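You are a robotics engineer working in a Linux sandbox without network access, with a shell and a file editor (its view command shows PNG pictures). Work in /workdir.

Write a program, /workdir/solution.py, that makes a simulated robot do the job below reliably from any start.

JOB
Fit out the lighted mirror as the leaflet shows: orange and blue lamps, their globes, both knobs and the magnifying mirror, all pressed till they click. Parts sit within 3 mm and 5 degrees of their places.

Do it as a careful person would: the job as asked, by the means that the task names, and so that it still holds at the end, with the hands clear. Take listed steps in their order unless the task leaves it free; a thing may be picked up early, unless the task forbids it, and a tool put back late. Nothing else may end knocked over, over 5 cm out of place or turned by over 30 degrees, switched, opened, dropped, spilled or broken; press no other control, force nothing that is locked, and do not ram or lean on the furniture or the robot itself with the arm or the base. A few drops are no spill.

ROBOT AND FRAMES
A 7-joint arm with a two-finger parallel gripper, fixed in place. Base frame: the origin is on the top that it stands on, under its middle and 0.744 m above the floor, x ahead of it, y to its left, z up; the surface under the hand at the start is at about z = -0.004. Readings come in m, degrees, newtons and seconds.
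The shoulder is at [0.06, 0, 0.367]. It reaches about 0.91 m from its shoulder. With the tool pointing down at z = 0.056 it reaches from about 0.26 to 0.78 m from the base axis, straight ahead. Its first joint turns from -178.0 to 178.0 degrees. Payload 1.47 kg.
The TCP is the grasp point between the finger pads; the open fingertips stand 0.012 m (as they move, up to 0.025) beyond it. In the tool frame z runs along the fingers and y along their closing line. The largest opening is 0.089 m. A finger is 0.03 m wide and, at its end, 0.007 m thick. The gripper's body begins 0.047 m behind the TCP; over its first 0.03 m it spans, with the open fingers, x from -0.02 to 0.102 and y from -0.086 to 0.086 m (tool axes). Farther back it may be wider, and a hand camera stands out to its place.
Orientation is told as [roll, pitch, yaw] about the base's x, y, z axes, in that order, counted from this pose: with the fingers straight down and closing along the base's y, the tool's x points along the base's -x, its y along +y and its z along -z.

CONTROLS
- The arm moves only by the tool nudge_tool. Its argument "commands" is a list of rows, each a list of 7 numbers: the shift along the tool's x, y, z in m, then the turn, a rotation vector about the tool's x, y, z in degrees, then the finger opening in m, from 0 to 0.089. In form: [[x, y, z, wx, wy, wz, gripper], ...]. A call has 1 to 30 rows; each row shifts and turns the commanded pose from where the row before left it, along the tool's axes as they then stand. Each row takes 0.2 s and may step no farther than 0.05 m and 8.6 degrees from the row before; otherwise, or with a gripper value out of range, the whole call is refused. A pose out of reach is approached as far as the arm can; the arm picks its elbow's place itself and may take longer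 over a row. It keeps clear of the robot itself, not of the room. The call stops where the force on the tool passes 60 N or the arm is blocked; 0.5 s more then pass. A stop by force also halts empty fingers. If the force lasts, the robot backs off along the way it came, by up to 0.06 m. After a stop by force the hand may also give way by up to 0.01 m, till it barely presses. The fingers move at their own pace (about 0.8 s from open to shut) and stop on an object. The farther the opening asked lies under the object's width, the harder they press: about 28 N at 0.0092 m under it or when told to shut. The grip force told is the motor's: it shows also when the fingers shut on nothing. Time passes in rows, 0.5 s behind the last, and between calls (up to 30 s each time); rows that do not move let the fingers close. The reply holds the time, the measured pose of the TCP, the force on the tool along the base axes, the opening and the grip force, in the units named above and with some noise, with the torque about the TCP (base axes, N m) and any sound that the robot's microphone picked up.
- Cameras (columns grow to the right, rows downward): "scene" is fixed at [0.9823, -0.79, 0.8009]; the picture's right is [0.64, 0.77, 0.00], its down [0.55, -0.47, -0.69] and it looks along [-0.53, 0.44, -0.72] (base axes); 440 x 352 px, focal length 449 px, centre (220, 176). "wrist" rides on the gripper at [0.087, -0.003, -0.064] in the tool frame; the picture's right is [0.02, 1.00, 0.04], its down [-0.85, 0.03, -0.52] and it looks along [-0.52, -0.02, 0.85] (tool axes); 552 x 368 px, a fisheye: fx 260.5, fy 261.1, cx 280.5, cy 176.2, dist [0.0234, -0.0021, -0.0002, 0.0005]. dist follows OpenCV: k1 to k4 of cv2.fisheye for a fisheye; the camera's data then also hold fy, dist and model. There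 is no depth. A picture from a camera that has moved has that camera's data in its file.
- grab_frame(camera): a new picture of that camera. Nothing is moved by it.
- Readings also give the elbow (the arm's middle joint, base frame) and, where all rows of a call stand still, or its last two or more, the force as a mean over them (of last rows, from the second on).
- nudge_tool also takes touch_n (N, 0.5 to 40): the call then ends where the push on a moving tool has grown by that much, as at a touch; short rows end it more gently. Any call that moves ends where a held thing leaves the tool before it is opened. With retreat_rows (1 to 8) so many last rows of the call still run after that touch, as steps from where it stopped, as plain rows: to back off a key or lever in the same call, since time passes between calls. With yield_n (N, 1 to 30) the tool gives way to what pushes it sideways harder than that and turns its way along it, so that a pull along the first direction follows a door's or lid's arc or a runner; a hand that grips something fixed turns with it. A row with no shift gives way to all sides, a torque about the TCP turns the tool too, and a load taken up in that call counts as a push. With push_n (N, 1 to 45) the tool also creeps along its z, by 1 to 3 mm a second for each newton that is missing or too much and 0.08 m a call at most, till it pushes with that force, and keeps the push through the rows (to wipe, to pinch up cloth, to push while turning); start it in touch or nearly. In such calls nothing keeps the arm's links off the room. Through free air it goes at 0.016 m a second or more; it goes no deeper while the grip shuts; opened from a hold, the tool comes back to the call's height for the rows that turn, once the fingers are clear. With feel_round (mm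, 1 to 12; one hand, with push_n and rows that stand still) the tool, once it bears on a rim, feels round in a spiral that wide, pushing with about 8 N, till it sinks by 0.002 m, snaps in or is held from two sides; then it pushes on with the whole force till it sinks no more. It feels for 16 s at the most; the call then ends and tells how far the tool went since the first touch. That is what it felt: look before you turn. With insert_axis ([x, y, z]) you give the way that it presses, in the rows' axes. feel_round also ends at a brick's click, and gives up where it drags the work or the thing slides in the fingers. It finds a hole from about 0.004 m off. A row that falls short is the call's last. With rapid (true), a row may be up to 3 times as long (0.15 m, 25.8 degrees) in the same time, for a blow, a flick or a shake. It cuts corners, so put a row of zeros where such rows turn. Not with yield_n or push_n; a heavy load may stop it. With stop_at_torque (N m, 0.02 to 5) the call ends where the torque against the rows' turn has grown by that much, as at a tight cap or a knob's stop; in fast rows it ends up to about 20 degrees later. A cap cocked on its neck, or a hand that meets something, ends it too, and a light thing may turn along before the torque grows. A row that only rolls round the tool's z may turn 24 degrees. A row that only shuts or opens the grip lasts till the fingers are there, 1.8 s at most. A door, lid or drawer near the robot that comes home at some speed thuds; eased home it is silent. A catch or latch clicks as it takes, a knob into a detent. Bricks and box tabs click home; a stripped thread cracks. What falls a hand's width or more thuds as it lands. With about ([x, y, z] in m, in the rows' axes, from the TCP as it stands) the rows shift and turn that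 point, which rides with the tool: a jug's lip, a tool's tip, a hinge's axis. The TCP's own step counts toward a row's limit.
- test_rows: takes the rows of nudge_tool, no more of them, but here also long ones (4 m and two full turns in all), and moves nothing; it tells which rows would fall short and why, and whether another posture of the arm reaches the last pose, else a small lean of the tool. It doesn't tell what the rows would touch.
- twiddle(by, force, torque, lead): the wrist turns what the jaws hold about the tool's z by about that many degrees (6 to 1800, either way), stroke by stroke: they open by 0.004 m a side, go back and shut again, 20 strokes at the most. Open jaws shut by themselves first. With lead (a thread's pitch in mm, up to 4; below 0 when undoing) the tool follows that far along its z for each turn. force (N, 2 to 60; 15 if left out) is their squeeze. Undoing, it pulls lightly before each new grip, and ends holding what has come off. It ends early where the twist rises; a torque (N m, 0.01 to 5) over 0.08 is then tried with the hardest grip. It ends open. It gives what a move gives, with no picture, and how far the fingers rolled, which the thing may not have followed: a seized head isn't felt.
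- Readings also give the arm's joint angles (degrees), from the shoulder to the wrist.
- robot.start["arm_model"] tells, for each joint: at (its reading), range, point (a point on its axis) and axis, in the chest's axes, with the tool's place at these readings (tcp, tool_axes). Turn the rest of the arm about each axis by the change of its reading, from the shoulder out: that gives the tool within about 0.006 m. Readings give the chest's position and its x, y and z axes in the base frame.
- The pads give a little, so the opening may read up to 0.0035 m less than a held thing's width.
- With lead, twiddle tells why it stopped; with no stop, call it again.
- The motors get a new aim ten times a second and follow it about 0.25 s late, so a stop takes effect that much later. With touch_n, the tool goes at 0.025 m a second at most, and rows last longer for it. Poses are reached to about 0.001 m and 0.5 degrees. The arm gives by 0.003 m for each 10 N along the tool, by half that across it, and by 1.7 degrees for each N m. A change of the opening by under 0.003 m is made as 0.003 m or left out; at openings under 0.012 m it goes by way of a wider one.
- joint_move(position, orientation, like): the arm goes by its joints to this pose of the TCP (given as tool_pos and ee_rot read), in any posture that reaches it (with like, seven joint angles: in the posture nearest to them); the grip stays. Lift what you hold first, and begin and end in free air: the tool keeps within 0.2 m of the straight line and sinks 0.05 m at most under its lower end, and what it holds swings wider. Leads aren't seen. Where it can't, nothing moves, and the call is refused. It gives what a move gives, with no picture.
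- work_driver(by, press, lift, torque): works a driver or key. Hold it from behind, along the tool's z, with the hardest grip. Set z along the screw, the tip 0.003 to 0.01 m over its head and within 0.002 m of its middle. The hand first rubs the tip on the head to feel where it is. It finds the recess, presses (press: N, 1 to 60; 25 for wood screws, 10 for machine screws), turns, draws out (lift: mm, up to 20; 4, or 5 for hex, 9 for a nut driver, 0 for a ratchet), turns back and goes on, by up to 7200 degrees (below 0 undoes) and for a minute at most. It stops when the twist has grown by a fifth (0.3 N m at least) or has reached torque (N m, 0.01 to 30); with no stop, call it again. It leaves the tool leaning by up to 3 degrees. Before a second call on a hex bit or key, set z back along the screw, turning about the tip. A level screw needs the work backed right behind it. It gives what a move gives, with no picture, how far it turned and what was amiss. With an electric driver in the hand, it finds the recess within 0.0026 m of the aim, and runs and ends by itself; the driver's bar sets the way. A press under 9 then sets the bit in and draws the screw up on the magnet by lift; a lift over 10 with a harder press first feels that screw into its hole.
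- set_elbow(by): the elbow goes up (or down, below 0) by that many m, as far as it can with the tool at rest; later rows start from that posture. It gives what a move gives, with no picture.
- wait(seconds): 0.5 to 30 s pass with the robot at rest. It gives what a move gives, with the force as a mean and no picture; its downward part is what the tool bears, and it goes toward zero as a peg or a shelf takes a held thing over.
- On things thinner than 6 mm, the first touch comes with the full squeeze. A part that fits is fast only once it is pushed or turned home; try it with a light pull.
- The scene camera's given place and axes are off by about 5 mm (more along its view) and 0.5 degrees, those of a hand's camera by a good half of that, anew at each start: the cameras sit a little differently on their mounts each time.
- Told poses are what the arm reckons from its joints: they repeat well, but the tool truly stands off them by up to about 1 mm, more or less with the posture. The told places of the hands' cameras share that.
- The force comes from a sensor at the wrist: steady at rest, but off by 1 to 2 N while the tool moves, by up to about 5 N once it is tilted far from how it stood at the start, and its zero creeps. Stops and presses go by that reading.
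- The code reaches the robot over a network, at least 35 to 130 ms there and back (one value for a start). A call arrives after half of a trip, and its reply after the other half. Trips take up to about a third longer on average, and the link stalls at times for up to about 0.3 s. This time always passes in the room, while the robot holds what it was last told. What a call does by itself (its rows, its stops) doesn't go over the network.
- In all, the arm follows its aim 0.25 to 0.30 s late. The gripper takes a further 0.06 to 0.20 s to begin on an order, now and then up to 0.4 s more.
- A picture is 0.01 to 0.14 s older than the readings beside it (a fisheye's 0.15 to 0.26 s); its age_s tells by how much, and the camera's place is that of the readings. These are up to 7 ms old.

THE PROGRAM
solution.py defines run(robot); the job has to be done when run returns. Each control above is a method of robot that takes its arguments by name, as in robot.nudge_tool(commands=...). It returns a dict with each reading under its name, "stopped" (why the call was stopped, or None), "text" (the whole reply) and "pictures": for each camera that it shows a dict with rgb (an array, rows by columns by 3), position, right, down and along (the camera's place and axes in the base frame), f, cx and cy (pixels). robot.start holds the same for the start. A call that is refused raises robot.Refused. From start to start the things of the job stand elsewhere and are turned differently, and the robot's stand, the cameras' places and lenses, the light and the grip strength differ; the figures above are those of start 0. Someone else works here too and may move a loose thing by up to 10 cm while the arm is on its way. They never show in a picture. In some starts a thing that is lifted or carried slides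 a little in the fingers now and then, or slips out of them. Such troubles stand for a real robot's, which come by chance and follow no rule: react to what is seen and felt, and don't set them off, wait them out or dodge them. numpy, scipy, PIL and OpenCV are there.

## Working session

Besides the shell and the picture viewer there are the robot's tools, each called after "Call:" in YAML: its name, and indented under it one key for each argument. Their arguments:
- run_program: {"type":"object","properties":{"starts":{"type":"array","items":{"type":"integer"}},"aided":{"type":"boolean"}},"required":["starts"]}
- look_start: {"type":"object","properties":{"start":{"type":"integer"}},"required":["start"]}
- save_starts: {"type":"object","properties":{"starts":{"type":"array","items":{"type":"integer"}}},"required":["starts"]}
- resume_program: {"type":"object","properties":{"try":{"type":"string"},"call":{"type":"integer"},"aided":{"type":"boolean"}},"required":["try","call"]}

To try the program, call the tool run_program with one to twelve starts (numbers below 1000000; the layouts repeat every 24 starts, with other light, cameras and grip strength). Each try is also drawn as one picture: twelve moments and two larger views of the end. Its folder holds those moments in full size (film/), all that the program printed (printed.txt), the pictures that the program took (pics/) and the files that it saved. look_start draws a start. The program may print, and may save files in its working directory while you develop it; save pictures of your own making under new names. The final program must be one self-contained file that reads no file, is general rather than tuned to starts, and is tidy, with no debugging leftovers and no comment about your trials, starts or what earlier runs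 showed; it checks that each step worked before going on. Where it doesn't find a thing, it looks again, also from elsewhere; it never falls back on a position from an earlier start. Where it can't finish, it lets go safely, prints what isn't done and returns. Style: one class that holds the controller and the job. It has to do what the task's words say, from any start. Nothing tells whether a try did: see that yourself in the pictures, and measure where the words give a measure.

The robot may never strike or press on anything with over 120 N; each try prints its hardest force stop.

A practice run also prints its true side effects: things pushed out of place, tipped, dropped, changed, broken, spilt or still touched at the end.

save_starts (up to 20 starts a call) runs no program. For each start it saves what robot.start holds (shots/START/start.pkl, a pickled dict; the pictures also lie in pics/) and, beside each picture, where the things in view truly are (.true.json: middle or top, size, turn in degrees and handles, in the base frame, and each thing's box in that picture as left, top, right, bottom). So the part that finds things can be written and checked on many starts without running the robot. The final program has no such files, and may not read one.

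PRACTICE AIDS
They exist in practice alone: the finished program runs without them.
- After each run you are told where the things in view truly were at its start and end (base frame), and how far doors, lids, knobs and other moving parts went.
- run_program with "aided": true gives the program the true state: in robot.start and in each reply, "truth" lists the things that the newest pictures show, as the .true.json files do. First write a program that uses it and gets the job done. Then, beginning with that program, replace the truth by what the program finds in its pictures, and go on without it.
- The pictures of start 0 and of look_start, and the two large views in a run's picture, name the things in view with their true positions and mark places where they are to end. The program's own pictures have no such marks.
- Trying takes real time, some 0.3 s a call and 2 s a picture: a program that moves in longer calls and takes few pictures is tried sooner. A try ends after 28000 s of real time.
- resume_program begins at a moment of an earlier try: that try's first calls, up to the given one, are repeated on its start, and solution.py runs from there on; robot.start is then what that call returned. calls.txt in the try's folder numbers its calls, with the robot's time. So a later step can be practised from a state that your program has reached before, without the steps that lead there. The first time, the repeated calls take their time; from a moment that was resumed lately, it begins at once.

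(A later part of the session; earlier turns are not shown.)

```bash
cd /workdir; cat src/a_head.py src/e_arm.py
```

```text
"""Fit out the lighted mirror: lamps, globes, knobs and the magnifying mirror."""
from contextlib import suppress
from functools import lru_cache
from itertools import product
from types import SimpleNamespace as Record

import cv2
import numpy as np
from scipy import ndimage
from scipy.optimize import least_squares
from scipy.spatial import cKDTree
from scipy.spatial.transform import Rotation

MM = 0.001
EX, EY, UP = np.eye(3)
LATTICE = np.array(list(product(np.linspace(-1, 1, 4), repeat=3)))
FINGERS_DOWN = np.diag([-1.0, 1.0, -1.0])
WIDE_OPEN = 0.089
HOVER = 0.05
CAMERA, GAZE = np.array([0.087, -0.003, -0.064]), np.array([-0.375, 0, 0.927])
PEDESTAL, PEDESTAL_TOP, POST = (-200, 150, -145, 290), 0.115, (-0.145, 0.18)

# How the red, green and blue of a material stand out from grey surroundings.
TINTS = dict(air=(0, 0, 0), glass=(0, 0, 0), steel=(0, 0, 0), white=(0.15, 0.15, 0.15),
             brass=(0.5, 0.4, -0.9), orange=(0.9, 0, -0.9), blue=(-0.9, 0, 0.9), red=(0.9, -0.5, -0.4),
             slate=(-0.25, -0.2, 0.05), black=(-0.3, -0.2, -0.15))

# Round things as stacks of tubes: (from, to, inner radius, outer radius, material), in mm at unit scale.
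LAMP_FOOT = [(0, 9.7, 0, 4.6, "steel"), (9.7, 16.2, 0, 7.2, "white")]
SHAPES = {
    "orange lamp": LAMP_FOOT + [(16.2, 31.8, 0, 6.8, "orange"), (31.8, 34.8, 0, 4.8, "orange")],
    "blue lamp": LAMP_FOOT + [(16.2, 31.8, 0, 6.8, "blue"), (31.8, 34.8, 0, 4.8, "blue")],
    "globe": [(0, 10.4, 11.5, 14, "brass")],
    "red knob": [(0, 15.6, 0, 11.3, "red")],
    "black knob": [(0, 15.6, 0, 11.3, "black")],
    "magnifier": [(0, 12.2, 0, 9.5, "brass"), (12.2, 20.7, 0, 23, "brass"), (20.7, 20.8, 0, 20.6, "glass")],
    "socket": [(0, 1.5, 0, 15.8, "brass"), (1.5, 9.4, 0, 10.9, "brass"), (9.4, 9.7, 5.35, 10.3, "slate"),
               (9.4, 9.6, 0, 5.35, "black")],
    "pin": [(0, 11, 0, 2.6, "brass")],
}
BALL_AT, BALL_RADIUS, BALL_TINT = 23, 16.8, (-0.8, 0.3, 1.2)

# Length and greatest radius of the things that lie about.
SIZES = {"orange lamp": (34.8, 7.2), "blue lamp": (34.8, 7.2), "globe": (42, 18.3), "red knob": (16, 11.6),
         "black knob": (16, 11.6), "magnifier": (21, 23), "holder": (12, 7.8), "socket": (9.7, 10.9), "pin": (12, 3)}

# The tilts at which a part tends to come to rest, each with a handicap for how unlikely it is.
LEANING = 0.075
RESTS = dict(lamp={0: 0.1, 65: LEANING, 90: 0, 115: LEANING}, globe={0: -0.04, 80: 0.01, 91: 0},
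             knob={0: -0.04, 90: 0}, magnifier={0: 0, 44: 0, 90: 0, 180: 0})

# Where along a part the pads may take it, best first, and how far below that point they reach, in mm.
GRIPS = dict(lamp=((27, 30, 23, 17), (7, 4)), globe=((23, 28), (11, 6)), knob=((10, 14), (7, 4)),
             magnifier=((16.5,), (9, 3)))

# The spots that give things away from above, plainest first: kind, material, inner and outer radius,
# the spot's place along the thing's axis, the least likeness that is worth a fit, and the least score of that fit.
SPOTS = [("red knob", "red", 0, 11, 8, 0.4, 0.86), ("orange lamp", "orange", 0, 8, 25, 0.45, 0.6),
         ("blue lamp", "blue", 0, 8, 25, 0.45, 0.6), ("magnifier", "brass", 19, 23, 16, 0.22, 0.68),
         ("globe", "brass", 11, 14, 5, 0.12, 0.66), ("black knob", "black", 0, 11, 8, 0.3, 0.76),
         ("globe", "brass", 0, 9, 6, 0.35, 0.66), ("magnifier", "brass", 0, 18, 15, 0.3, 0.68)]

# Bounds on log(red / green) and log(green / blue) in the middle of a full spot.
HUES = dict(red=((0.45, -0.4), (2, 0.35)), orange=((0.18, 0.38), (1, 2)), blue=((-1.2, -0.8), (-0.2, -0.1)),
            black=((-0.17, -0.3), (0.17, 0.1)), brass=((-0.05, 0.18), (0.32, 1)))

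# The mirror frame, from the middle of its face: x to the right, y toward its top, in mm at unit scale.
BORDER, GLASS = (-134.5, 134.5, -120, 120), (-76, 76, -68.5, 61.5)
THICKNESS = 24.8
WARM = [(-106, 91.5), (106, 91.5), (-106, -43.1), (106, -43.1)]
COOL = [(-35.5, 91.5), (35.5, 91.5), (-106, 24.2), (106, 24.2)]
DIMMER, TONE, SWIVEL = (-81.4, -90.4), (-18.8, -90.5), (58.4, -94.8)

# The mat that the kit lies on, from its middle.
MAT, MAT_THICKNESS = (-327.5, 327.5, -158.5, 158.5), 8
HOLDERS = list(product((192.6, 240.4, 288), (-119, -66, -13)))[:-1]

# Where the table is looked at, in the frame's axes, and the camera's shifts between the shots of one place.
NEAR = [(x * way, y) for way, y in ((1, -130), (-1, 40), (1, 210)) for x in range(-360, 361, 180)]
EVERYWHERE = list(product(range(-600, 601, 200), (-220, -20, 180, 360)))
AROUND = [(0, 0.11), (-0.05, -0.055)]

# The hand's pitch for a first, second and third look: steep views suffer from sheen, slanted ones from cover.
PITCHES = (-2, 15, -14)

# The leaflet's steps: part, seat, and the height of the part's foot over the face when it is home.
STEPS = ([("orange lamp", seat, 0) for seat in WARM] + [("blue lamp", seat, 0) for seat in COOL]
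         + [("globe", seat, 2) for seat in sorted(WARM + COOL, reverse=True)]
         + [("red knob", TONE, 0), ("black knob", DIMMER, 0), ("magnifier", SWIVEL, 0)])


def unit(v):
    return v / (np.linalg.norm(v, axis=-1, keepdims=True) + 1e-12)


def norm(v):
    return np.linalg.norm(v, axis=-1)


def level(v):
    """The horizontal part of a vector."""
    return v * [1, 1, 0]


def turn(axis, degrees):
    return Rotation.from_rotvec(np.asarray(axis) * np.radians(degrees)).as_matrix()


def heading(v):
    return np.degrees(np.arctan2(v[1], v[0]))


def within(xy, box, margin=0):
    return ((xy[..., :2] + margin > box[::2]) & (xy[..., :2] - margin < box[1::2])).all(-1)


def tool(yaw, pitch):
    """Tool axes: the wrist leans toward the heading yaw by pitch, which lifts the camera on the far side."""
    return turn(UP, yaw) @ turn(EY, pitch) @ FINGERS_DOWN


def fingertip(gap):
    """How far the fingertips stand beyond the TCP at this opening."""
    return MM * np.interp(gap / MM, [0, 15, 30, 45, 60, 75, 89], [24.3, 25, 24.7, 23.6, 20.8, 17, 12.2])


@lru_cache(maxsize=None)
def hand_boxes(gap):
    """Middles and half sizes, in tool axes, of the boxes that make up the hand; the pads come first."""
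    y, z = gap / MM / 2, fingertip(gap) / MM
    finger = [(-15, 15, y, y + 7, z - 42, z), (-9, 9, y + 7, y + 14, z - 52, z - 10),
              (-13, 13, y, y + 30, z - 70, z - 46), (-15, 15, 0, min(y + 52, 86), -95, z - 62)]
    boxes = [(a, b, side * c, side * d, e, f) for a, b, c, d, e, f in finger for side in (1, -1)]
    boxes += [(-22, 30, -54, 54, -100, -47), (-40, 40, -54, 54, -170, -90), (-60, -35, -25, 25, -123, -86),
              (30, 100, -8, 8, -105, -76), (82, 106, -16, 16, -85, -57), (100, 118, -16, 16, -95, -72)]
    ends = np.array(boxes).reshape(-1, 3, 2) * MM
    return ends.mean(2), np.ptp(ends, axis=2) / 2


def arm_model(start):
    """The arm's joints in the base frame, with limits that keep off the stops and off a straight elbow."""
    model, axes, origin = start["arm_model"], np.array(start["chest axes"]), np.array(start["chest position"])
    low, high = np.transpose(model["range"]) + [[6], [-6]]
    low[3] = 35
    return Record(at=np.array(model["at"]), points=model["point"] @ axes + origin, axes=unit(model["axis"] @ axes),
                  tcp=model["tcp"] @ axes + origin, rot=(model["tool_axes"] @ axes).T, low=low, high=high)


def forward(arm, joints):
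    """TCP, tool axes, and the joints' points and axes, for rows of joint angles."""
    rot, shift, points, axes = np.tile(np.eye(3), (len(joints), 1, 1)), 0, [], []
    for point, axis, angles in zip(arm.points, arm.axes, (joints - arm.at).T):
        points.append(rot @ point + shift)
        axes.append(rot @ axis)
        rot = rot @ turn(axis, angles[:, None])
        shift = points[-1] - rot @ point
    return rot @ arm.tcp + shift, rot @ arm.rot, np.stack(points, 1), np.stack(axes, 1)


def inverse(arm, pos, rot, joints):
    """Joint angles near the given ones for a batch of poses, and whether each pose is reached."""
    for _ in range(30):
        tcp, tool_rot, points, axes = forward(arm, joints)
        error = np.c_[pos - tcp, 0.3 * Rotation.from_matrix(rot @ tool_rot.transpose(0, 2, 1)).as_rotvec()]
        motion = np.concatenate([np.cross(axes, tcp[:, None] - points), 0.3 * axes], 2)
        ease = np.where((joints > arm.low) & (joints < arm.high), [1, 1, 0.2, 1, 1, 1, 1], 0.01)[..., None]
        normal = motion.transpose(0, 2, 1) @ (ease * motion) + 2e-4 * np.eye(6)
        step = np.degrees(ease * motion @ np.linalg.solve(normal, error[..., None]))[..., 0]
        joints = (joints + step / np.maximum(1, abs(step).max(1, keepdims=True) / 20)).clip(arm.low, arm.high)
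    return joints, norm(error) < MM


def postures(arm, pos, rot):
    """Elbow-up joint angles for a batch of poses, and whether each pose is reached."""
    seeds = np.tile([0.0, 10, 0, 120, 0, 50, 0], (len(pos), 1))
    seeds[:, 0] = heading((pos - arm.points[0]).T)
    seeds[:, 6] = (seeds[:, 0] - heading(rot[:, :, 1].T) + 90) % 360 - 180
    joints, reached = inverse(arm, pos, rot, seeds)
    seeds[:, 6] = -170 * np.sign(seeds[:, 6])
    others, also = inverse(arm, pos, rot, seeds)
    return np.where(reached[:, None], joints, others), reached | also


@lru_cache(maxsize=None)
def cylinder(length, radius):
    rings = [(s, radius) for s in np.linspace(-length / 2, length / 2, int(length / 6) + 2)]
    return np.array([(r * np.cos(angle), r * np.sin(angle), s)
                     for s, r in rings + [(-length / 2, radius / 2), (length / 2, radius / 2)]
                     for angle in np.linspace(0, 2 * np.pi, int(r) + 5, endpoint=False)])


def surface(part, scale):
    """Points on the cylinder round a part."""
    return part.middle + cylinder(*SIZES[part.kind]) @ axes_along(part.axis).T * scale * MM


def hand_distance(pose, obstacles):
    """The least distance of the hand from obstacles, which are rows of point and radius."""
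    middles, halves = hand_boxes(pose.gap)
    local = (obstacles[:, :3] - pose.pos) @ pose.rot
    near = (abs(local - [0.03, 0, -0.075]) < [0.125, 0.12, 0.135]).all(1)
    apart = np.maximum.reduce([abs(local[near, i, None] - middles[:, i]) - halves[:, i] for i in range(3)])
    apart[:, 4:] -= 2 * MM
    return (apart - obstacles[near, 3:]).min(initial=0.02)


def grasps(part, scale, ground):
    """Poses of the hand that pinch a part, each with a cost and with how the part then sits in the hand."""
    length, radius = np.multiply(SIZES[part.kind], scale * MM)
    spots, depths = GRIPS[part.kind.split()[-1]]
    lines = [turn(part.axis, angle) @ axes_along(part.axis)[:, 1] for angle in np.arange(14) * 180 / 14]
    holds = [(line, 2 * radius, spot * scale * MM - length / 2, 4 * abs(line[2]) + 0.3 * rank)
             for line, (rank, spot) in product(lines, enumerate(spots[:1] if abs(part.axis[2]) > 0.9 else spots))
             if abs(line[2]) < 0.45]
    if abs(part.axis[2]) < 0.6:
        holds.append((part.axis, length, 0, 1.5))
        holds += [(turn(UP, skew) @ unit(level(part.axis)), 1.03 * length, -3 * MM, 7)
                  for skew in (-60, -30, 30, 60) if part.kind == "globe"]
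    for (line, width, along, cost), side, pitch, depth, margin in product(
            holds, (1, -1), (0, 15, -15, -25, 30, 42, 50, 55), depths, (6, 3)):
        down = unit(line[2] * line - UP)
        rot = np.c_[np.cross(side * line, down), side * line, down] @ turn(EY, pitch)
        point, gap = part.middle + along * part.axis, width + 2 * margin * MM
        room = (point[2] - ground - 0.6 * MM - (gap / 2 + 7 * MM) * abs(line[2])) / -down[2]
        reach, slope = min(depth * MM, room), abs(np.sin(np.radians(pitch))) + 1e-9
        if reach > 2 * MM:
            edge = min(30 * MM, reach / slope) / 2
            pinch = np.array([np.sign(pitch) * (edge - 15 * MM), 0,
                              fingertip(width) - (reach - slope * edge) / np.cos(np.radians(pitch))])
            held = Record(kind=part.kind, middle=pinch - along * part.axis @ rot, axis=part.axis @ rot, width=width)
            yield Record(pos=point - rot @ pinch, rot=rot, gap=gap, held=held,
                         cost=cost + (pitch / 50) ** 2 + 2 * (1 - reach / MM / depths[0]) + (margin < 6))


def fit_to_set(held):
    """Whether a part is held foot outward and, if it is a slim lamp, deep enough between the pads."""
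    points = held.middle + np.linspace(-8, 14, 23)[:, None] * MM * held.axis
    depth = np.minimum(15 * MM - abs(points[:, 0]), fingertip(held.width) - points[:, 2]).max()
    return held.axis[2] < -0.35 and (depth > 1.7 * MM or "lamp" not in held.kind)


def placings(held, middle, axis):
    """Poses of the hand that bring a held part to a place."""
    for angle in range(0, 360, 15):
        rot = turn(axis, angle) @ axes_along(axis) @ axes_along(held.axis).T
        if rot[2, 2] < -0.35:
            yield Record(pos=middle - rot @ held.middle, rot=rot, gap=held.width + 8 * MM, cost=5 * abs(rot[2, 1]))


def in_room(held, pos, rot):
    """Where a held part is when the hand has this pose."""
    return Record(kind=held.kind, middle=pos + rot @ held.middle, axis=rot @ held.axis, score=1)
```

```bash
cd /workdir; cat src/f_job.py
```

```text
class Fitter:
    """The controller and the job. A step that goes wrong raises RuntimeError and is tried anew."""

    def __init__(self, robot):
        self.robot, self.arm = robot, arm_model(robot.start)
        self.opening, self.held, self.entered, self.clicked = WIDE_OPEN, None, None, False
        self.leeway, self.lenience = 0, 0
        self.mount, self.frame, self.mat, self.table = np.zeros(6), None, None, 0.3
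        self.cloud, self.parts, self.done, self.misses = np.empty((0, 3)), [], [], []
        self.note(robot.start)
        self.lost_at, self.free_force = self.pos, self.force

    # ---- Moving

    def note(self, reply):
        """Take in the readings of a reply."""
        self.pos, self.joints, self.force = (np.array(reply[key]) for key in ("tool_pos", "joint angles", "ft_force"))
        self.rot = Rotation.from_euler("xyz", reply["ee_rot"], degrees=True).as_matrix() @ FINGERS_DOWN
        self.gap, self.stopped = reply["finger_gap"], reply["stopped"]
        self.clicked |= any(sound in str(reply.get("heard")) for sound in ("snap", "click"))
        if self.held and self.gap < 4 * MM:
            self.held, self.lost_at = None, self.pos
            raise RuntimeError("the part has left the fingers")

    def nudge(self, shift, rot=None, pace=0.03, **options):
        """Shift the tool in a straight line while it turns to rot; tells whether it was stopped."""
        twist = Rotation.from_matrix(np.eye(3) if rot is None else self.rot.T @ rot).as_rotvec(degrees=True)
        count = min(30, int(max(norm(shift) / pace, norm(twist) / 6)) + 1)
        rows = [[*shift @ self.rot @ turn(twist, i / count) / count, *twist / count, self.opening]
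                for i in range(count)]
        self.note(self.robot.nudge_tool(commands=np.array(rows).tolist(), **options))
        return bool(self.stopped)

    def grip(self, opening):
        self.opening = opening
        self.nudge(np.zeros(3))

    def lower(self, pos, rot, slow):
        """Go down to pos, the last of the way slowly, till the tool touches something; tells whether it did."""
        return (self.nudge(pos + slow * UP - self.pos, rot, 4 * MM, touch_n=4)
                or self.nudge(pos - self.pos, rot, MM, touch_n=3))

    def swing(self, joints):
        """Move by the joints, or along the same way in short shifts if that is refused; tells whether it got there."""
        *between, (pos, rot) = zip(*forward(self.arm, np.linspace(self.joints, joints, 4)[1:])[:2])
        if norm(pos - self.pos) < 2 * MM and abs(joints - self.joints).max() < 3:
            return True
        try:
            angles = Rotation.from_matrix(rot @ FINGERS_DOWN).as_euler("xyz", degrees=True)
            self.note(self.robot.joint_move(position=pos.tolist(), orientation=angles.tolist(), like=joints.tolist()))
        except self.robot.Refused:
            for stop, stop_rot in between + [(pos, rot)]:
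                if self.nudge(stop - self.pos, stop_rot) or norm(stop - self.pos) > 0.01:
                    break
        if self.stopped:
            raise RuntimeError(f"the arm was stopped: {self.stopped}")
        return norm(pos - self.pos) < 0.01

    def travel(self, goal):
        """Go to a planned pose's hover by the lowest clear way; tells whether the arm got there.

        The hand rises and sinks straight, or else at a slant where there is no room for that."""
        obstacles, routes = self.obstacles(), []
        seeds = np.linspace(self.joints, goal.joints, int(abs(goal.joints - self.joints).max() / 50) + 2)
        arc, rots = forward(self.arm, seeds)[:2]
        for kept, lift, way in product((slice(None), slice(1, None), slice(-1)), (0, 0.02, 0.04, 0.07, 0.12, 0.2, 0.3),
                                       (np.linspace(arc[0], arc[-1], len(arc)), arc)):
            raised = np.maximum(way, [-9, -9, min(arc[0, 2], arc[-1, 2]) + lift])
            stops = inverse(self.arm, raised, rots, seeds)[0].clip(seeds - 50, seeds + 50)
            route = np.vstack([self.joints, stops[kept], goal.joints])
            path = np.concatenate(np.linspace(route[:-1], route[1:], 16, axis=1))
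            room = self.room_along(path, obstacles)
            needed = np.minimum(*(room[end] - 2 * MM + abs(path - path[end]).max(1) * MM / 2 for end in (0, -1)))
            routes.append(((room - needed.clip(max=12 * MM)).min(), room.min() - needed.min(), lift, route))
            if routes[-1][0] >= 0:
                break
        _, spare, _, route = max(routes, key=lambda option: option[0] - option[2] / 50)
        return spare > -8 * MM and all(self.swing(joints) for joints in route[1:])

    # ---- Knowing what is where

    def seat(self, seat, height):
        """A point given in mm in the frame's axes, in the base frame."""
        return self.frame.pos + self.frame.rot @ [*seat, height] * self.frame.scale * MM

    def standing(self, kind, seat, foot):
        """A part as it stands when it is home in its seat."""
        return Record(kind=kind, middle=self.seat(seat, foot + SIZES[kind][0] / 2), axis=UP)

    def fixtures(self):
        """The sockets, pins and fitted parts on the frame, and the holder rings on the mat."""
        if not self.mat:
            return []
        steps = [("socket", seat, 0) for seat in WARM + COOL] + [("pin", seat, 0) for seat in (DIMMER, TONE, SWIVEL)]
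        rings = self.mat.pos + np.c_[HOLDERS, np.full(8, 6)] @ self.mat.rot.T * self.frame.scale * MM
        return ([self.standing(*step) for step in steps + self.done]
                + [Record(kind="holder", middle=middle, axis=UP) for middle in rings])

    def shell(self, parts):
        return cKDTree(np.concatenate([surface(part, self.frame.scale) for part in parts]))

    def ground(self, points, margin=0):
        """The height of the table, mat, frame or robot's pedestal under points; the margin is in mm."""
        height = np.full(points.shape[:-1], self.table)
        for slab, box in ((self.mat, MAT), (self.frame, BORDER)) if self.mat else ():
            height[within((points - slab.pos) @ slab.rot / (self.frame.scale * MM), box, margin)] = slab.pos[2]
        return np.where(within(points / MM, PEDESTAL), np.maximum(height, PEDESTAL_TOP), height)

    def grounded(self, points):
        return level(points) + self.ground(points)[..., None] * UP

    def obstacles(self, without=None):
        """Rows of point and radius that cover everything that stands on the ground."""
        balls = [(*self.arm.points[0, :2], z, 0.075) for z in np.arange(0.1, 0.45, 0.04)]
        balls += [(*POST, z, 0.07) for z in np.arange(0.1, 0.8, 0.04)]
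        under = np.concatenate([self.cloud - depth * UP for depth in np.arange(0, 0.3, 0.03)])
        under = under[under[:, 2] > self.table + 0.01]
        shells = [surface(part, self.frame.scale) for part in self.fixtures() + self.parts if part is not without]
        if self.mat:
            corners = np.array([self.seat((BORDER[i], BORDER[j]), 0) for i, j in ((0, 2), (0, 3), (1, 3), (1, 2))])
            shells += list(np.linspace(corners, np.roll(corners, 1, 0), 40))
        return np.vstack([balls, np.c_[under, 0.003 + 0.07 * (under[:, 2] - self.table)],
                          *(np.c_[shell, np.zeros(len(shell))] for shell in shells)])

    def hand_room(self, pose, obstacles):
        """The hand's clearance in a pose; the pads may graze the ground."""
        middles, halves = hand_boxes(pose.gap)
        points = pose.pos + (middles[:, None] + halves[:, None] * LATTICE) @ pose.rot.T
        heights = (points[..., 2] - (self.ground(points, 1.5) + self.ground(points, 4)) / 2).min(1)
        return min(heights[:2].min() + 3.5 * MM, heights[2:].min(), hand_distance(pose, obstacles))

    def arm_room(self, joints, obstacles):
        """The clearance of the wrist and forearm in each of these postures."""
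        tcp, rot, points, _ = forward(self.arm, joints)
        middles = np.r_[[tcp - 0.19 * rot[:, :, 2], tcp - 0.245 * rot[:, :, 2]],
                        np.linspace(points[:, 5], points[:, 3], 6)]
        apart, nearest = cKDTree(obstacles[:, :3]).query(middles)
        room = np.minimum(apart - obstacles[nearest, 3], middles[..., 2] - self.ground(middles, 30))
        return (room.T - [0.045, 0.05, 0.065, 0.055, 0.055, 0.06, 0.06, 0.07]).min(1)

    def room_along(self, joints, obstacles):
        """The clearance of the arm, the hand and what it holds in each of these postures."""
        room, tree = self.arm_room(joints, obstacles), cKDTree(obstacles[:, :3])
        load = surface(self.held, self.frame.scale) if self.held else np.zeros((1, 3))
        for i, (pos, rot) in enumerate(zip(*forward(self.arm, joints)[:2])):
            points = pos + load @ rot.T
            room[i] = min(room[i], self.hand_room(Record(pos=pos, rot=rot, gap=round(self.gap, 3)), obstacles),
                          tree.query(points, distance_upper_bound=0.02)[0].min(),
                          (points[:, 2] - self.ground(points)).min())
        return room

    def rank(self, poses, obstacles, enough, least, hover=HOVER):
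        """The poses that are in reach and have the least clearance or more, best first."""
        poses = [Record(**vars(pose), room=self.hand_room(pose, obstacles)) for pose in poses]
        poses = [pose for pose in poses if pose.room >= least]
        if not poses:
            return []
        pos, rot = np.array([pose.pos for pose in poses]), np.array([pose.rot for pose in poses])
        joints, reached = postures(self.arm, pos, rot)
        above, also = inverse(self.arm, pos + hover * UP, rot, joints)
        for pose, posture, room in zip(poses, above, np.where(reached & also, self.arm_room(joints, obstacles), -1)):
            pose.joints, pose.room = posture, min(pose.room, room)
            pose.cost += 4 * max(0, 1 - pose.room / enough) + abs(pose.joints - self.joints).sum() / 500
            pose.cost += (pose.joints[[2, 4, 6]] / [60, 120, 200]) ** 4 @ np.ones(3)
            pose.cost += 3 * sum(norm(pose.pos - miss.pos) < 0.015 and np.trace(pose.rot.T @ miss.rot) > 2.85
                                 for miss in self.misses)
        return sorted((pose for pose in poses if pose.room >= least), key=lambda pose: pose.cost)

    def approach(self, poses):
        """Travel to the first of these ranked poses that the arm can get to, and give it."""
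        for pose in poses[:4]:
            if self.travel(pose):
                self.free_force = self.force
                return pose
            self.misses.append(pose)
        raise RuntimeError("no clear pose is in reach")

    # ---- Looking

    def shoot(self):
        """A shot of the wrist camera, taken once the arm is at rest."""
        self.note(self.robot.wait(seconds=0.5))
        picture = self.robot.grab_frame(camera="wrist")["pictures"]["wrist"]
        return remount(make_shot(picture, self.pos, self.rot, round(self.gap, 3)), self.mount)

    def look_at(self, point, distance, shifts, yaws=range(0, 360, 30), pitch=5):
        """Shots of a point from above: one, and one more after each level shift along the tool's x and y."""
        if not self.held and self.opening < WIDE_OPEN:
            self.grip(WIDE_OPEN)
        ways, obstacles = np.cumsum([(0, 0, 0)] + [(*shift, 0) for shift in shifts], 0), self.obstacles()
        poses = []
        for yaw, lean, farther in product(yaws, (0, 12, -12, 25, -25, 38), (1, 1.3, 1.7)):
            rot = tool(yaw, pitch + lean)
            middle = point - rot @ (CAMERA + distance * farther * GAZE)
            stops = middle + (ways - ways.mean(0)) @ tool(yaw, 0).T
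            if all(self.hand_room(Record(pos=pos, rot=rot, gap=WIDE_OPEN), obstacles) > 0.012 for pos in stops[1:]):
                poses.append(Record(pos=stops[0], rot=rot, gap=WIDE_OPEN, stops=stops,
                                    cost=abs(lean) / 15 + 5 * farther))
        pose = self.approach(self.rank(poses, obstacles, 0.02, 0.012, hover=0))
        shots = [self.shoot()]
        for stop in pose.stops[1:]:
            self.nudge(stop - self.pos)
            shots.append(self.shoot())
        return shots

    def fit_frame(self, shots, pos, rot, shift=6):
        """The frame as the shots show it near a guess, or None."""
        pos, rot, score = fit(shots, lambda eye: frame_edges(eye, self.done), pos, rot, self.frame.scale,
                              motions([shift * EX, shift * EY], [shift / 3 * UP]))
        return Record(pos=pos, rot=rot, scale=self.frame.scale) if score > 0.55 else None

    def check_frame(self):
        """Measure the frame's place anew, from farther off first if it has moved."""
        for distance in (0.28, 0.4, 0.28, 0.55, 0.28):
            shots = self.look_at(self.frame.pos, distance, [])
            seen = (self.fit_frame(shots, self.frame.pos, self.frame.rot)
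                    or self.fit_frame(shots, *match_frame(shots[0], self.frame.pos[2])[:2]))
            self.frame = seen or self.frame
            if seen and distance < 0.3:
                return
        raise RuntimeError("the mirror frame isn't to be seen")

    def map_room(self, triples):
        """Keep the highest point in each small column of whatever else stands about; on the mat, it must show twice."""
        self.table = self.frame.pos[2] - (THICKNESS + MAT_THICKNESS) * self.frame.scale * MM
        sightings = [raised_points(triple, self.table) for triple in triples]
        points = np.concatenate(sightings)
        points = points[~within(points / MM, PEDESTAL, 15) & (points[:, 2] > self.table + 0.015)]
        points = points[~within((points - self.frame.pos) @ self.frame.rot / MM, BORDER, 15)]
        twice = sum(cKDTree(seen).query(points, distance_upper_bound=0.02)[0] < 0.02 for seen in sightings) > 1
        points = points[(self.ground(points, 15) == self.table) | (twice & (points[:, 2] > self.table + 0.06))]
        points = points[np.argsort(-points[:, 2])]
        points = points[np.unique(points[:, :2] // 0.012, axis=0, return_index=True)[1]]
        self.cloud = points[cKDTree(points).query_ball_point(points, 0.035, return_length=True) > 3]

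    def scan(self, shots, point, radius):
        """Renew what is known of the loose parts within a radius of a point."""
        grid = self.grounded(plane(point, radius + 0.03, 1.5 * MM))
        taken = [part.middle for part in self.fixtures()] + list(self.cloud[self.cloud[:, 2] > self.table + 0.065])
        apart = cKDTree(level(np.array(taken))).query(level(grid), distance_upper_bound=0.01)[0]
        allowed = (norm(level(grid - point)) < radius) & (apart > 5 * MM) & (grid[..., 2] < PEDESTAL_TOP)
        known = [part for part in self.parts if norm(level(part.middle - point)) < radius]
        found = find_parts(shots, grid, allowed, known, self.frame.scale, self.ground, self.fixtures(), self.lenience)
        self.parts = found + [part for part in self.parts if norm(level(part.middle - point)) > radius / 2
                              and not any(overlap(part, new, self.frame.scale) for new in found)]
< truncated lines 248-291 >
...triples.append(self.look_at(self.seat(spot, -THICKNESS), 0.3, [(0, 0.04), (0.04, -0.04)]))
        self.mat = find_mat([triple[0] for triple in triples], self.frame)
        self.map_room(triples)
        self.scan(sum(triples[3:], []), self.seat((0, 50), 0), 0.55)

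    def search(self, point, pitch=5):
        with suppress(RuntimeError):
            self.scan(self.look_at(self.grounded(point), 0.27, AROUND, pitch=pitch), point, 0.2)

    def inspect(self, part):
        """A part as measured from close by and the shots of it, or None if no view shows it."""
        for pitch in np.roll(PITCHES, -self.failures(part)):
            with suppress(RuntimeError):
                shots = self.look_at(part.middle, 0.175, AROUND, pitch=pitch)
                self.parts = [other for other in self.parts if other is not part] + [part]
                for seen in self.scan(shots, part.middle, 0.11):
                    if seen.kind == part.kind and norm(seen.middle - part.middle) < 0.02:
                        return seen, shots
        self.lost_at = part.middle
        self.search(part.middle)
        return None

    def locate(self, kind):
        """Inspect the next part of a kind. The table is searched if need be, ever more leniently."""
        places = sorted((self.seat(place, 0) for place in EVERYWHERE), key=lambda place: norm(place - self.lost_at))
        checked = []
        for (sweep, pitch), place in product(enumerate(PITCHES), places):
            while parts := [part for part in self.wanted(kind)
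                            if sum(norm(part.middle - spot) < 0.015 for spot in checked) <= sweep + 1]:
                part = min(parts, key=lambda part: self.failures(part) + norm(part.middle - self.frame.pos))
                checked.append(part.middle)
                if sighting := self.inspect(part):
                    return sighting
            self.lenience = max(self.lenience, 0.045 * sweep)
            self.search(place, pitch)
        raise LookupError(f"no {kind} is to be found")

    def failures(self, part):
        """How many grasps of a part have failed where it lies now."""
        return sum(norm(level(miss.pos + 0.02 * miss.rot[:, 2] - part.middle)) < 0.025 for miss in self.misses)

    # ---- Handling

    def plan_grasps(self, part, least):
        obstacles = self.obstacles(without=part)
        obstacles = obstacles[norm(level(obstacles[:, :3] - part.middle)) < 0.4]
        return self.rank(grasps(part, self.frame.scale, self.ground(part.middle)), obstacles, 4 * MM, least)

    def plan_insertion(self, held, step, obstacles, least):
        """Ranked poses that put a held part into its seat, with room for the fingers both shut and opened."""
        poses = [pose for pose in placings(held, self.standing(*step).middle + 1.3 * MM * UP, UP)
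                 if self.hand_room(Record(pos=pose.pos + 2 * MM * UP, rot=pose.rot, gap=held.width), obstacles) > least]
        return self.rank(poses, obstacles, 6 * MM, least)

    def direct(self, poses, step, least):
        """The best of these grasps with which the part can go straight to its seat, as a list."""
        obstacles = self.obstacles()
        for pose in poses:
            if pose.cost < 7 and fit_to_set(pose.held) and self.plan_insertion(pose.held, step, obstacles, least):
                return [pose]
        return []

    def take(self, pos, rot, held):
        """Go down to a part, pinch it and lift it; tells whether it came."""
        opening = self.opening
        self.lower(pos, rot, 6 * MM)
        if norm(self.pos - pos) > 3 * MM:
            raise RuntimeError("the fingers didn't get down to the part")
        self.grip(0)
        if abs(self.gap - held.width) > 4 * MM:
            self.grip(opening)
            raise RuntimeError("the fingers didn't close on the part")
        self.held = held
        held.middle = held.middle + (pos - self.pos) @ self.rot * [1, 0, 1]
        if not self.lift():
            self.release(opening)
        return bool(self.held)

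    def lift(self):
        """Lift the held part unless it holds fast; tells whether it came."""
        weight = min(self.force[2], self.free_force[2])
        self.nudge(12 * MM * UP, pace=3 * MM)
        if self.force[2] < weight - 3:
            self.nudge(-11 * MM * UP, pace=2 * MM)
            return False
        self.nudge((HOVER - 12 * MM) * UP, pace=0.015)
        return True

    def pick(self, step):
        """Take up a part for the step; tells whether it is held so that it can go straight to its seat."""
        part, shots = self.locate(step[0])
        poses = self.plan_grasps(part, (1 - 2 * self.failures(part)) * MM)
        direct = self.direct(poses, step, MM) or self.direct(poses, step, min(MM, 3 * MM - self.leeway))
        poses.sort(key=lambda pose: pose.cost + 6 * pose.held.axis[2])
        self.misses.append((direct + poses + [Record(pos=part.middle, rot=np.eye(3))])[0])
        if not poses:
            raise RuntimeError("there is no room for the fingers")
        self.grip(self.misses[-1].gap)
        pose = self.approach(self.misses[-1:])
        shot, scale = self.shoot(), self.frame.scale
        across = axes_along(unit(part.middle - shot.pos)).T[:2]
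        seen = fit_part([shot], part.kind, part.middle, part.axis, scale, 1.5 * across)
        if seen.score < 0.35 or norm(seen.middle - part.middle) > 4 * MM:
            raise RuntimeError("the part isn't where it was")
        seen = fit_part(shots + [shot], part.kind, part.middle, part.axis, scale, [EX, EY])
        if not self.take(pose.pos + level(seen.middle - part.middle), pose.rot, pose.held):
            raise RuntimeError("the part doesn't come loose")
        self.misses.pop()
        self.parts = [other for other in self.parts if other is not part]
        return bool(direct) and fit_to_set(self.held)

    def release(self, gap):
        """Let go of the held part and rise off it; gives where it was left."""
        part, self.held = in_room(self.held, self.pos, self.rot), None
        self.grip(gap)
        self.nudge(HOVER * UP, pace=0.015)
        return part

    def lay_down(self, step):
        """Put the held part on a free spot, turned so that it can be taken straight to its seat from there."""
        obstacles, kind = self.obstacles(), self.held.kind
        spots = self.grounded(plane(self.mat.pos, 0.4, 0.025).reshape(-1, 3))
        spots = spots[(self.ground(spots, 35) == self.mat.pos[2]) & (self.ground(spots, -30) == self.mat.pos[2])]
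        free = cKDTree(obstacles[:, :2]).query(spots[:, :2])[0]
        merit = free.clip(0, 0.06) - 0.04 * norm(spots - self.pos) - 0.3 * (abs(norm(spots) - 0.53) - 0.12).clip(0)
        rests = [] if "lamp" in kind else [(UP, 0), (UP, 7 * MM)]
        rests += [(turn(UP, yaw) @ turn(EY, tilt) @ UP, drop) for (tilt, drop), yaw in product(
            ((44 if kind == "magnifier" else 90, 0), (95, 7 * MM), (115, 0)), range(0, 360, 30))]
        rests.append((FINGERS_DOWN @ self.held.axis, 7 * MM))
        choices = []
        for spot, (axis, drop) in product(spots[np.argsort(-merit)[:24:4]], rests):
            part = Record(kind=kind, middle=spot + rest_height(kind, axis, self.frame.scale) * UP, axis=axis)
            poses = self.rank(placings(self.held, part.middle + drop * UP, axis), obstacles, 4 * MM, MM)
            choices += poses[:1]
            if poses and self.direct([pose for pose in self.plan_grasps(part, 3 * MM) if pose.cost < 3.5], step, MM):
                choices = poses[:1] + choices
                break
        pose = self.approach(choices)
        self.lower(pose.pos - 2 * MM * UP, pose.rot, 10 * MM)
        if self.pos[2] > pose.pos[2] + 8 * MM:
            self.cloud = np.vstack([self.cloud, self.grounded(self.pos) + 0.03 * UP])
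            raise RuntimeError("something lies where the part was to be put down")
        self.parts.append(self.release(pose.gap))

    def hover_over(self, step):
        """Bring the held part over its seat, making sure that the frame is still there; gives the pose."""
        pose = self.approach(self.plan_insertion(self.held, step, self.obstacles(), -MM - self.leeway))
        seen = self.fit_frame([self.shoot()], self.frame.pos, self.frame.rot, 2)
        if seen and norm(seen.pos - self.frame.pos) < 3 * MM:
            return pose
        self.check_frame()
        return self.approach(self.plan_insertion(self.held, step, self.obstacles(), -MM - self.leeway))

    def set_in(self, step):
        """Lower the held part into its seat, dabbing about for the hole; gives how far it then is from home."""
        (_, seat, foot), rot = step, self.hover_over(step).rot
        home = self.standing(*step).middle - rot @ self.held.middle
        rim = (SIZES["socket" if seat in WARM + COOL else "pin"][0] - foot) * self.frame.scale * MM
        places = plane(home, 4.5 * MM, 0.3 * MM).reshape(-1, 3)
        # The odds of each place of the hole, for each rise of its rim and width of its bevel, in mm.
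        rises, bevels = np.array(list(product(np.linspace(-2, 2, 11), (0, 1.2, 2)))).T[..., None]
        odds = np.exp(-(norm(places - home) / MM + abs(rises)) / 1.2)
        self.entered, self.clicked = step, False
        for _ in range(24):
            aim = places[odds.sum(0).argmax()]
            if not self.lower(aim + (rim - 2.5 * MM) * UP, rot, 7 * MM) or self.pos[2] < home[2] + rim - 1.5 * MM:
                self.nudge((home[2] - 6 * MM - self.pos[2]) * UP, pace=1.2 * MM, touch_n=10)
            proud = self.pos[2] - home[2]
            if proud < 0.55 * rim or self.clicked:
                return proud
            off = norm(level(places - self.pos)) / MM
            misfit = (proud - rim) / MM - rises + 1.6 * (bevels - off).clip(0)
            odds = odds * (0.02 + (off / 0.7).clip(0, 1) ** 4) / (1 + 4 * misfit ** 2)
            self.nudge(max(2 * MM, rim + 3 * MM - proud) * UP)
        raise RuntimeError("the part doesn't go into its seat")

    def find_catch(self, steps):
        """Set the held part into that of these seats where its catch bears, which shows in its standing higher."""
        heights, step = {}, steps[0]
        while True:
            again, heights[step] = step in heights, self.set_in(step)
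            untried = [other for other in steps if other not in heights]
            best = untried[0] if untried and np.ptp([*heights.values()]) < 0.8 * MM else max(heights, key=heights.get)
            if self.clicked or again or best == step or not self.lift():
                return
            step = best

    def feel_top(self, top, doubt):
        """Feel for a point from above with the shut fingers; gives how much higher than that they ended."""
        self.grip(0)
        poses = [Record(pos=top + fingertip(0) * UP, rot=tool(yaw, 0), gap=0, cost=0) for yaw in range(0, 360, 15)]
        pose = self.approach(self.rank(poses, self.obstacles(), 0.01, -0.01))
        self.lower(pose.pos - doubt * UP, pose.rot, 2 * doubt)
        return self.pos[2] - pose.pos[2]

    def press(self):
        """Press on what is under the fingers, ever harder, till it clicks, and ease off along the same way.

        The way is slanted to make up for the arm's give, which would else drag the frame sideways."""
        zero, back, way = self.force, UP + unit(level(self.pos)) / 2, np.zeros(3)
        for _ in range(16):
            push = self.force - zero
            if self.clicked or push[2] > 48:
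                break
            shift = level(push) / 4000 - min(4 * MM, (51 - push[2]) / 2500) * back
            way += shift
            self.nudge(shift, pace=1.5 * MM)
        self.nudge(-way, pace=4 * MM)

    def secure(self):
        """Press home the part that was left in a seat, or else take it out again; tells whether it is fast."""
        part = self.standing(*self.entered)
        proud = self.feel_top(part.middle + SIZES[part.kind][0] / 2 * self.frame.scale * MM * UP, 5 * MM)
        if proud < -2 * MM:
            self.entered = None
            raise RuntimeError("the part isn't in its seat")
        if proud < 5 * MM:
            self.press()
        self.nudge(0.03 * UP)
        if self.clicked:
            return True
        part.middle[2] += proud
        pose = self.approach(self.plan_grasps(part, -MM - self.leeway))
        self.grip(pose.gap)
        return not self.take(pose.pos, pose.rot, pose.held) and proud < MM

    def fasten(self, steps):
        """Click the held part into one of these seats."""
        while steps and self.held:
            self.find_catch(steps)
            self.release(self.held.width + 9 * MM)
            if self.secure():
                return
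            steps = [step for step in steps if step != self.entered]
        raise RuntimeError("the part doesn't click")

    def recover(self, step):
        """After something went wrong: put down what the hand holds, or else see what lies under the hand."""
        for _ in range(3):
            with suppress(RuntimeError):
                self.nudge(max(0.01, self.frame.pos[2] + 0.1 - self.pos[2]) * UP, pace=0.015)
                if self.held:
                    self.lay_down(step)
                else:
                    self.search(self.pos)
                return

    def fit_next(self):
        """Fit the next part of the leaflet and give its step; a globe may go on any of the lamps."""
        steps = [step for step in STEPS if step not in self.done]
        kind, self.lenience, self.entered = steps[0][0], 0, None
        steps = [step for step in steps if step[0] == "globe"] if kind == "globe" else steps[:1]
        for attempt in range(16):
            self.leeway = attempt * MM
            try:
                self.check_frame()
                if self.entered and not self.held and self.secure():
                    return self.entered
                if self.held or self.pick(steps[0]):
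                    self.fasten(steps)
                    return self.entered
                self.lay_down(steps[0])
            except RuntimeError as trouble:
                print(f"Trouble with the {kind}: {trouble}.")
                self.recover(steps[0])
        raise RuntimeError(f"the {kind} couldn't be fitted")

    def run(self):
        try:
            with suppress(RuntimeError):
                self.survey()
            if not self.mat:
                self.survey()
            for _ in STEPS:
                self.done.append(self.fit_next())
            print("All parts are fitted.")
        except (RuntimeError, LookupError, self.robot.Refused) as trouble:
            print(f"Stopped: {trouble}. Not fitted: {', '.join(step[0] for step in STEPS if step not in self.done)}.")
        if self.held:
            with suppress(RuntimeError):
                self.lower(self.grounded(self.pos), None, 0.03)
                self.release(self.gap + 0.01)
        self.nudge(HOVER * UP)


def run(robot):
    Fitter(robot).run()
```

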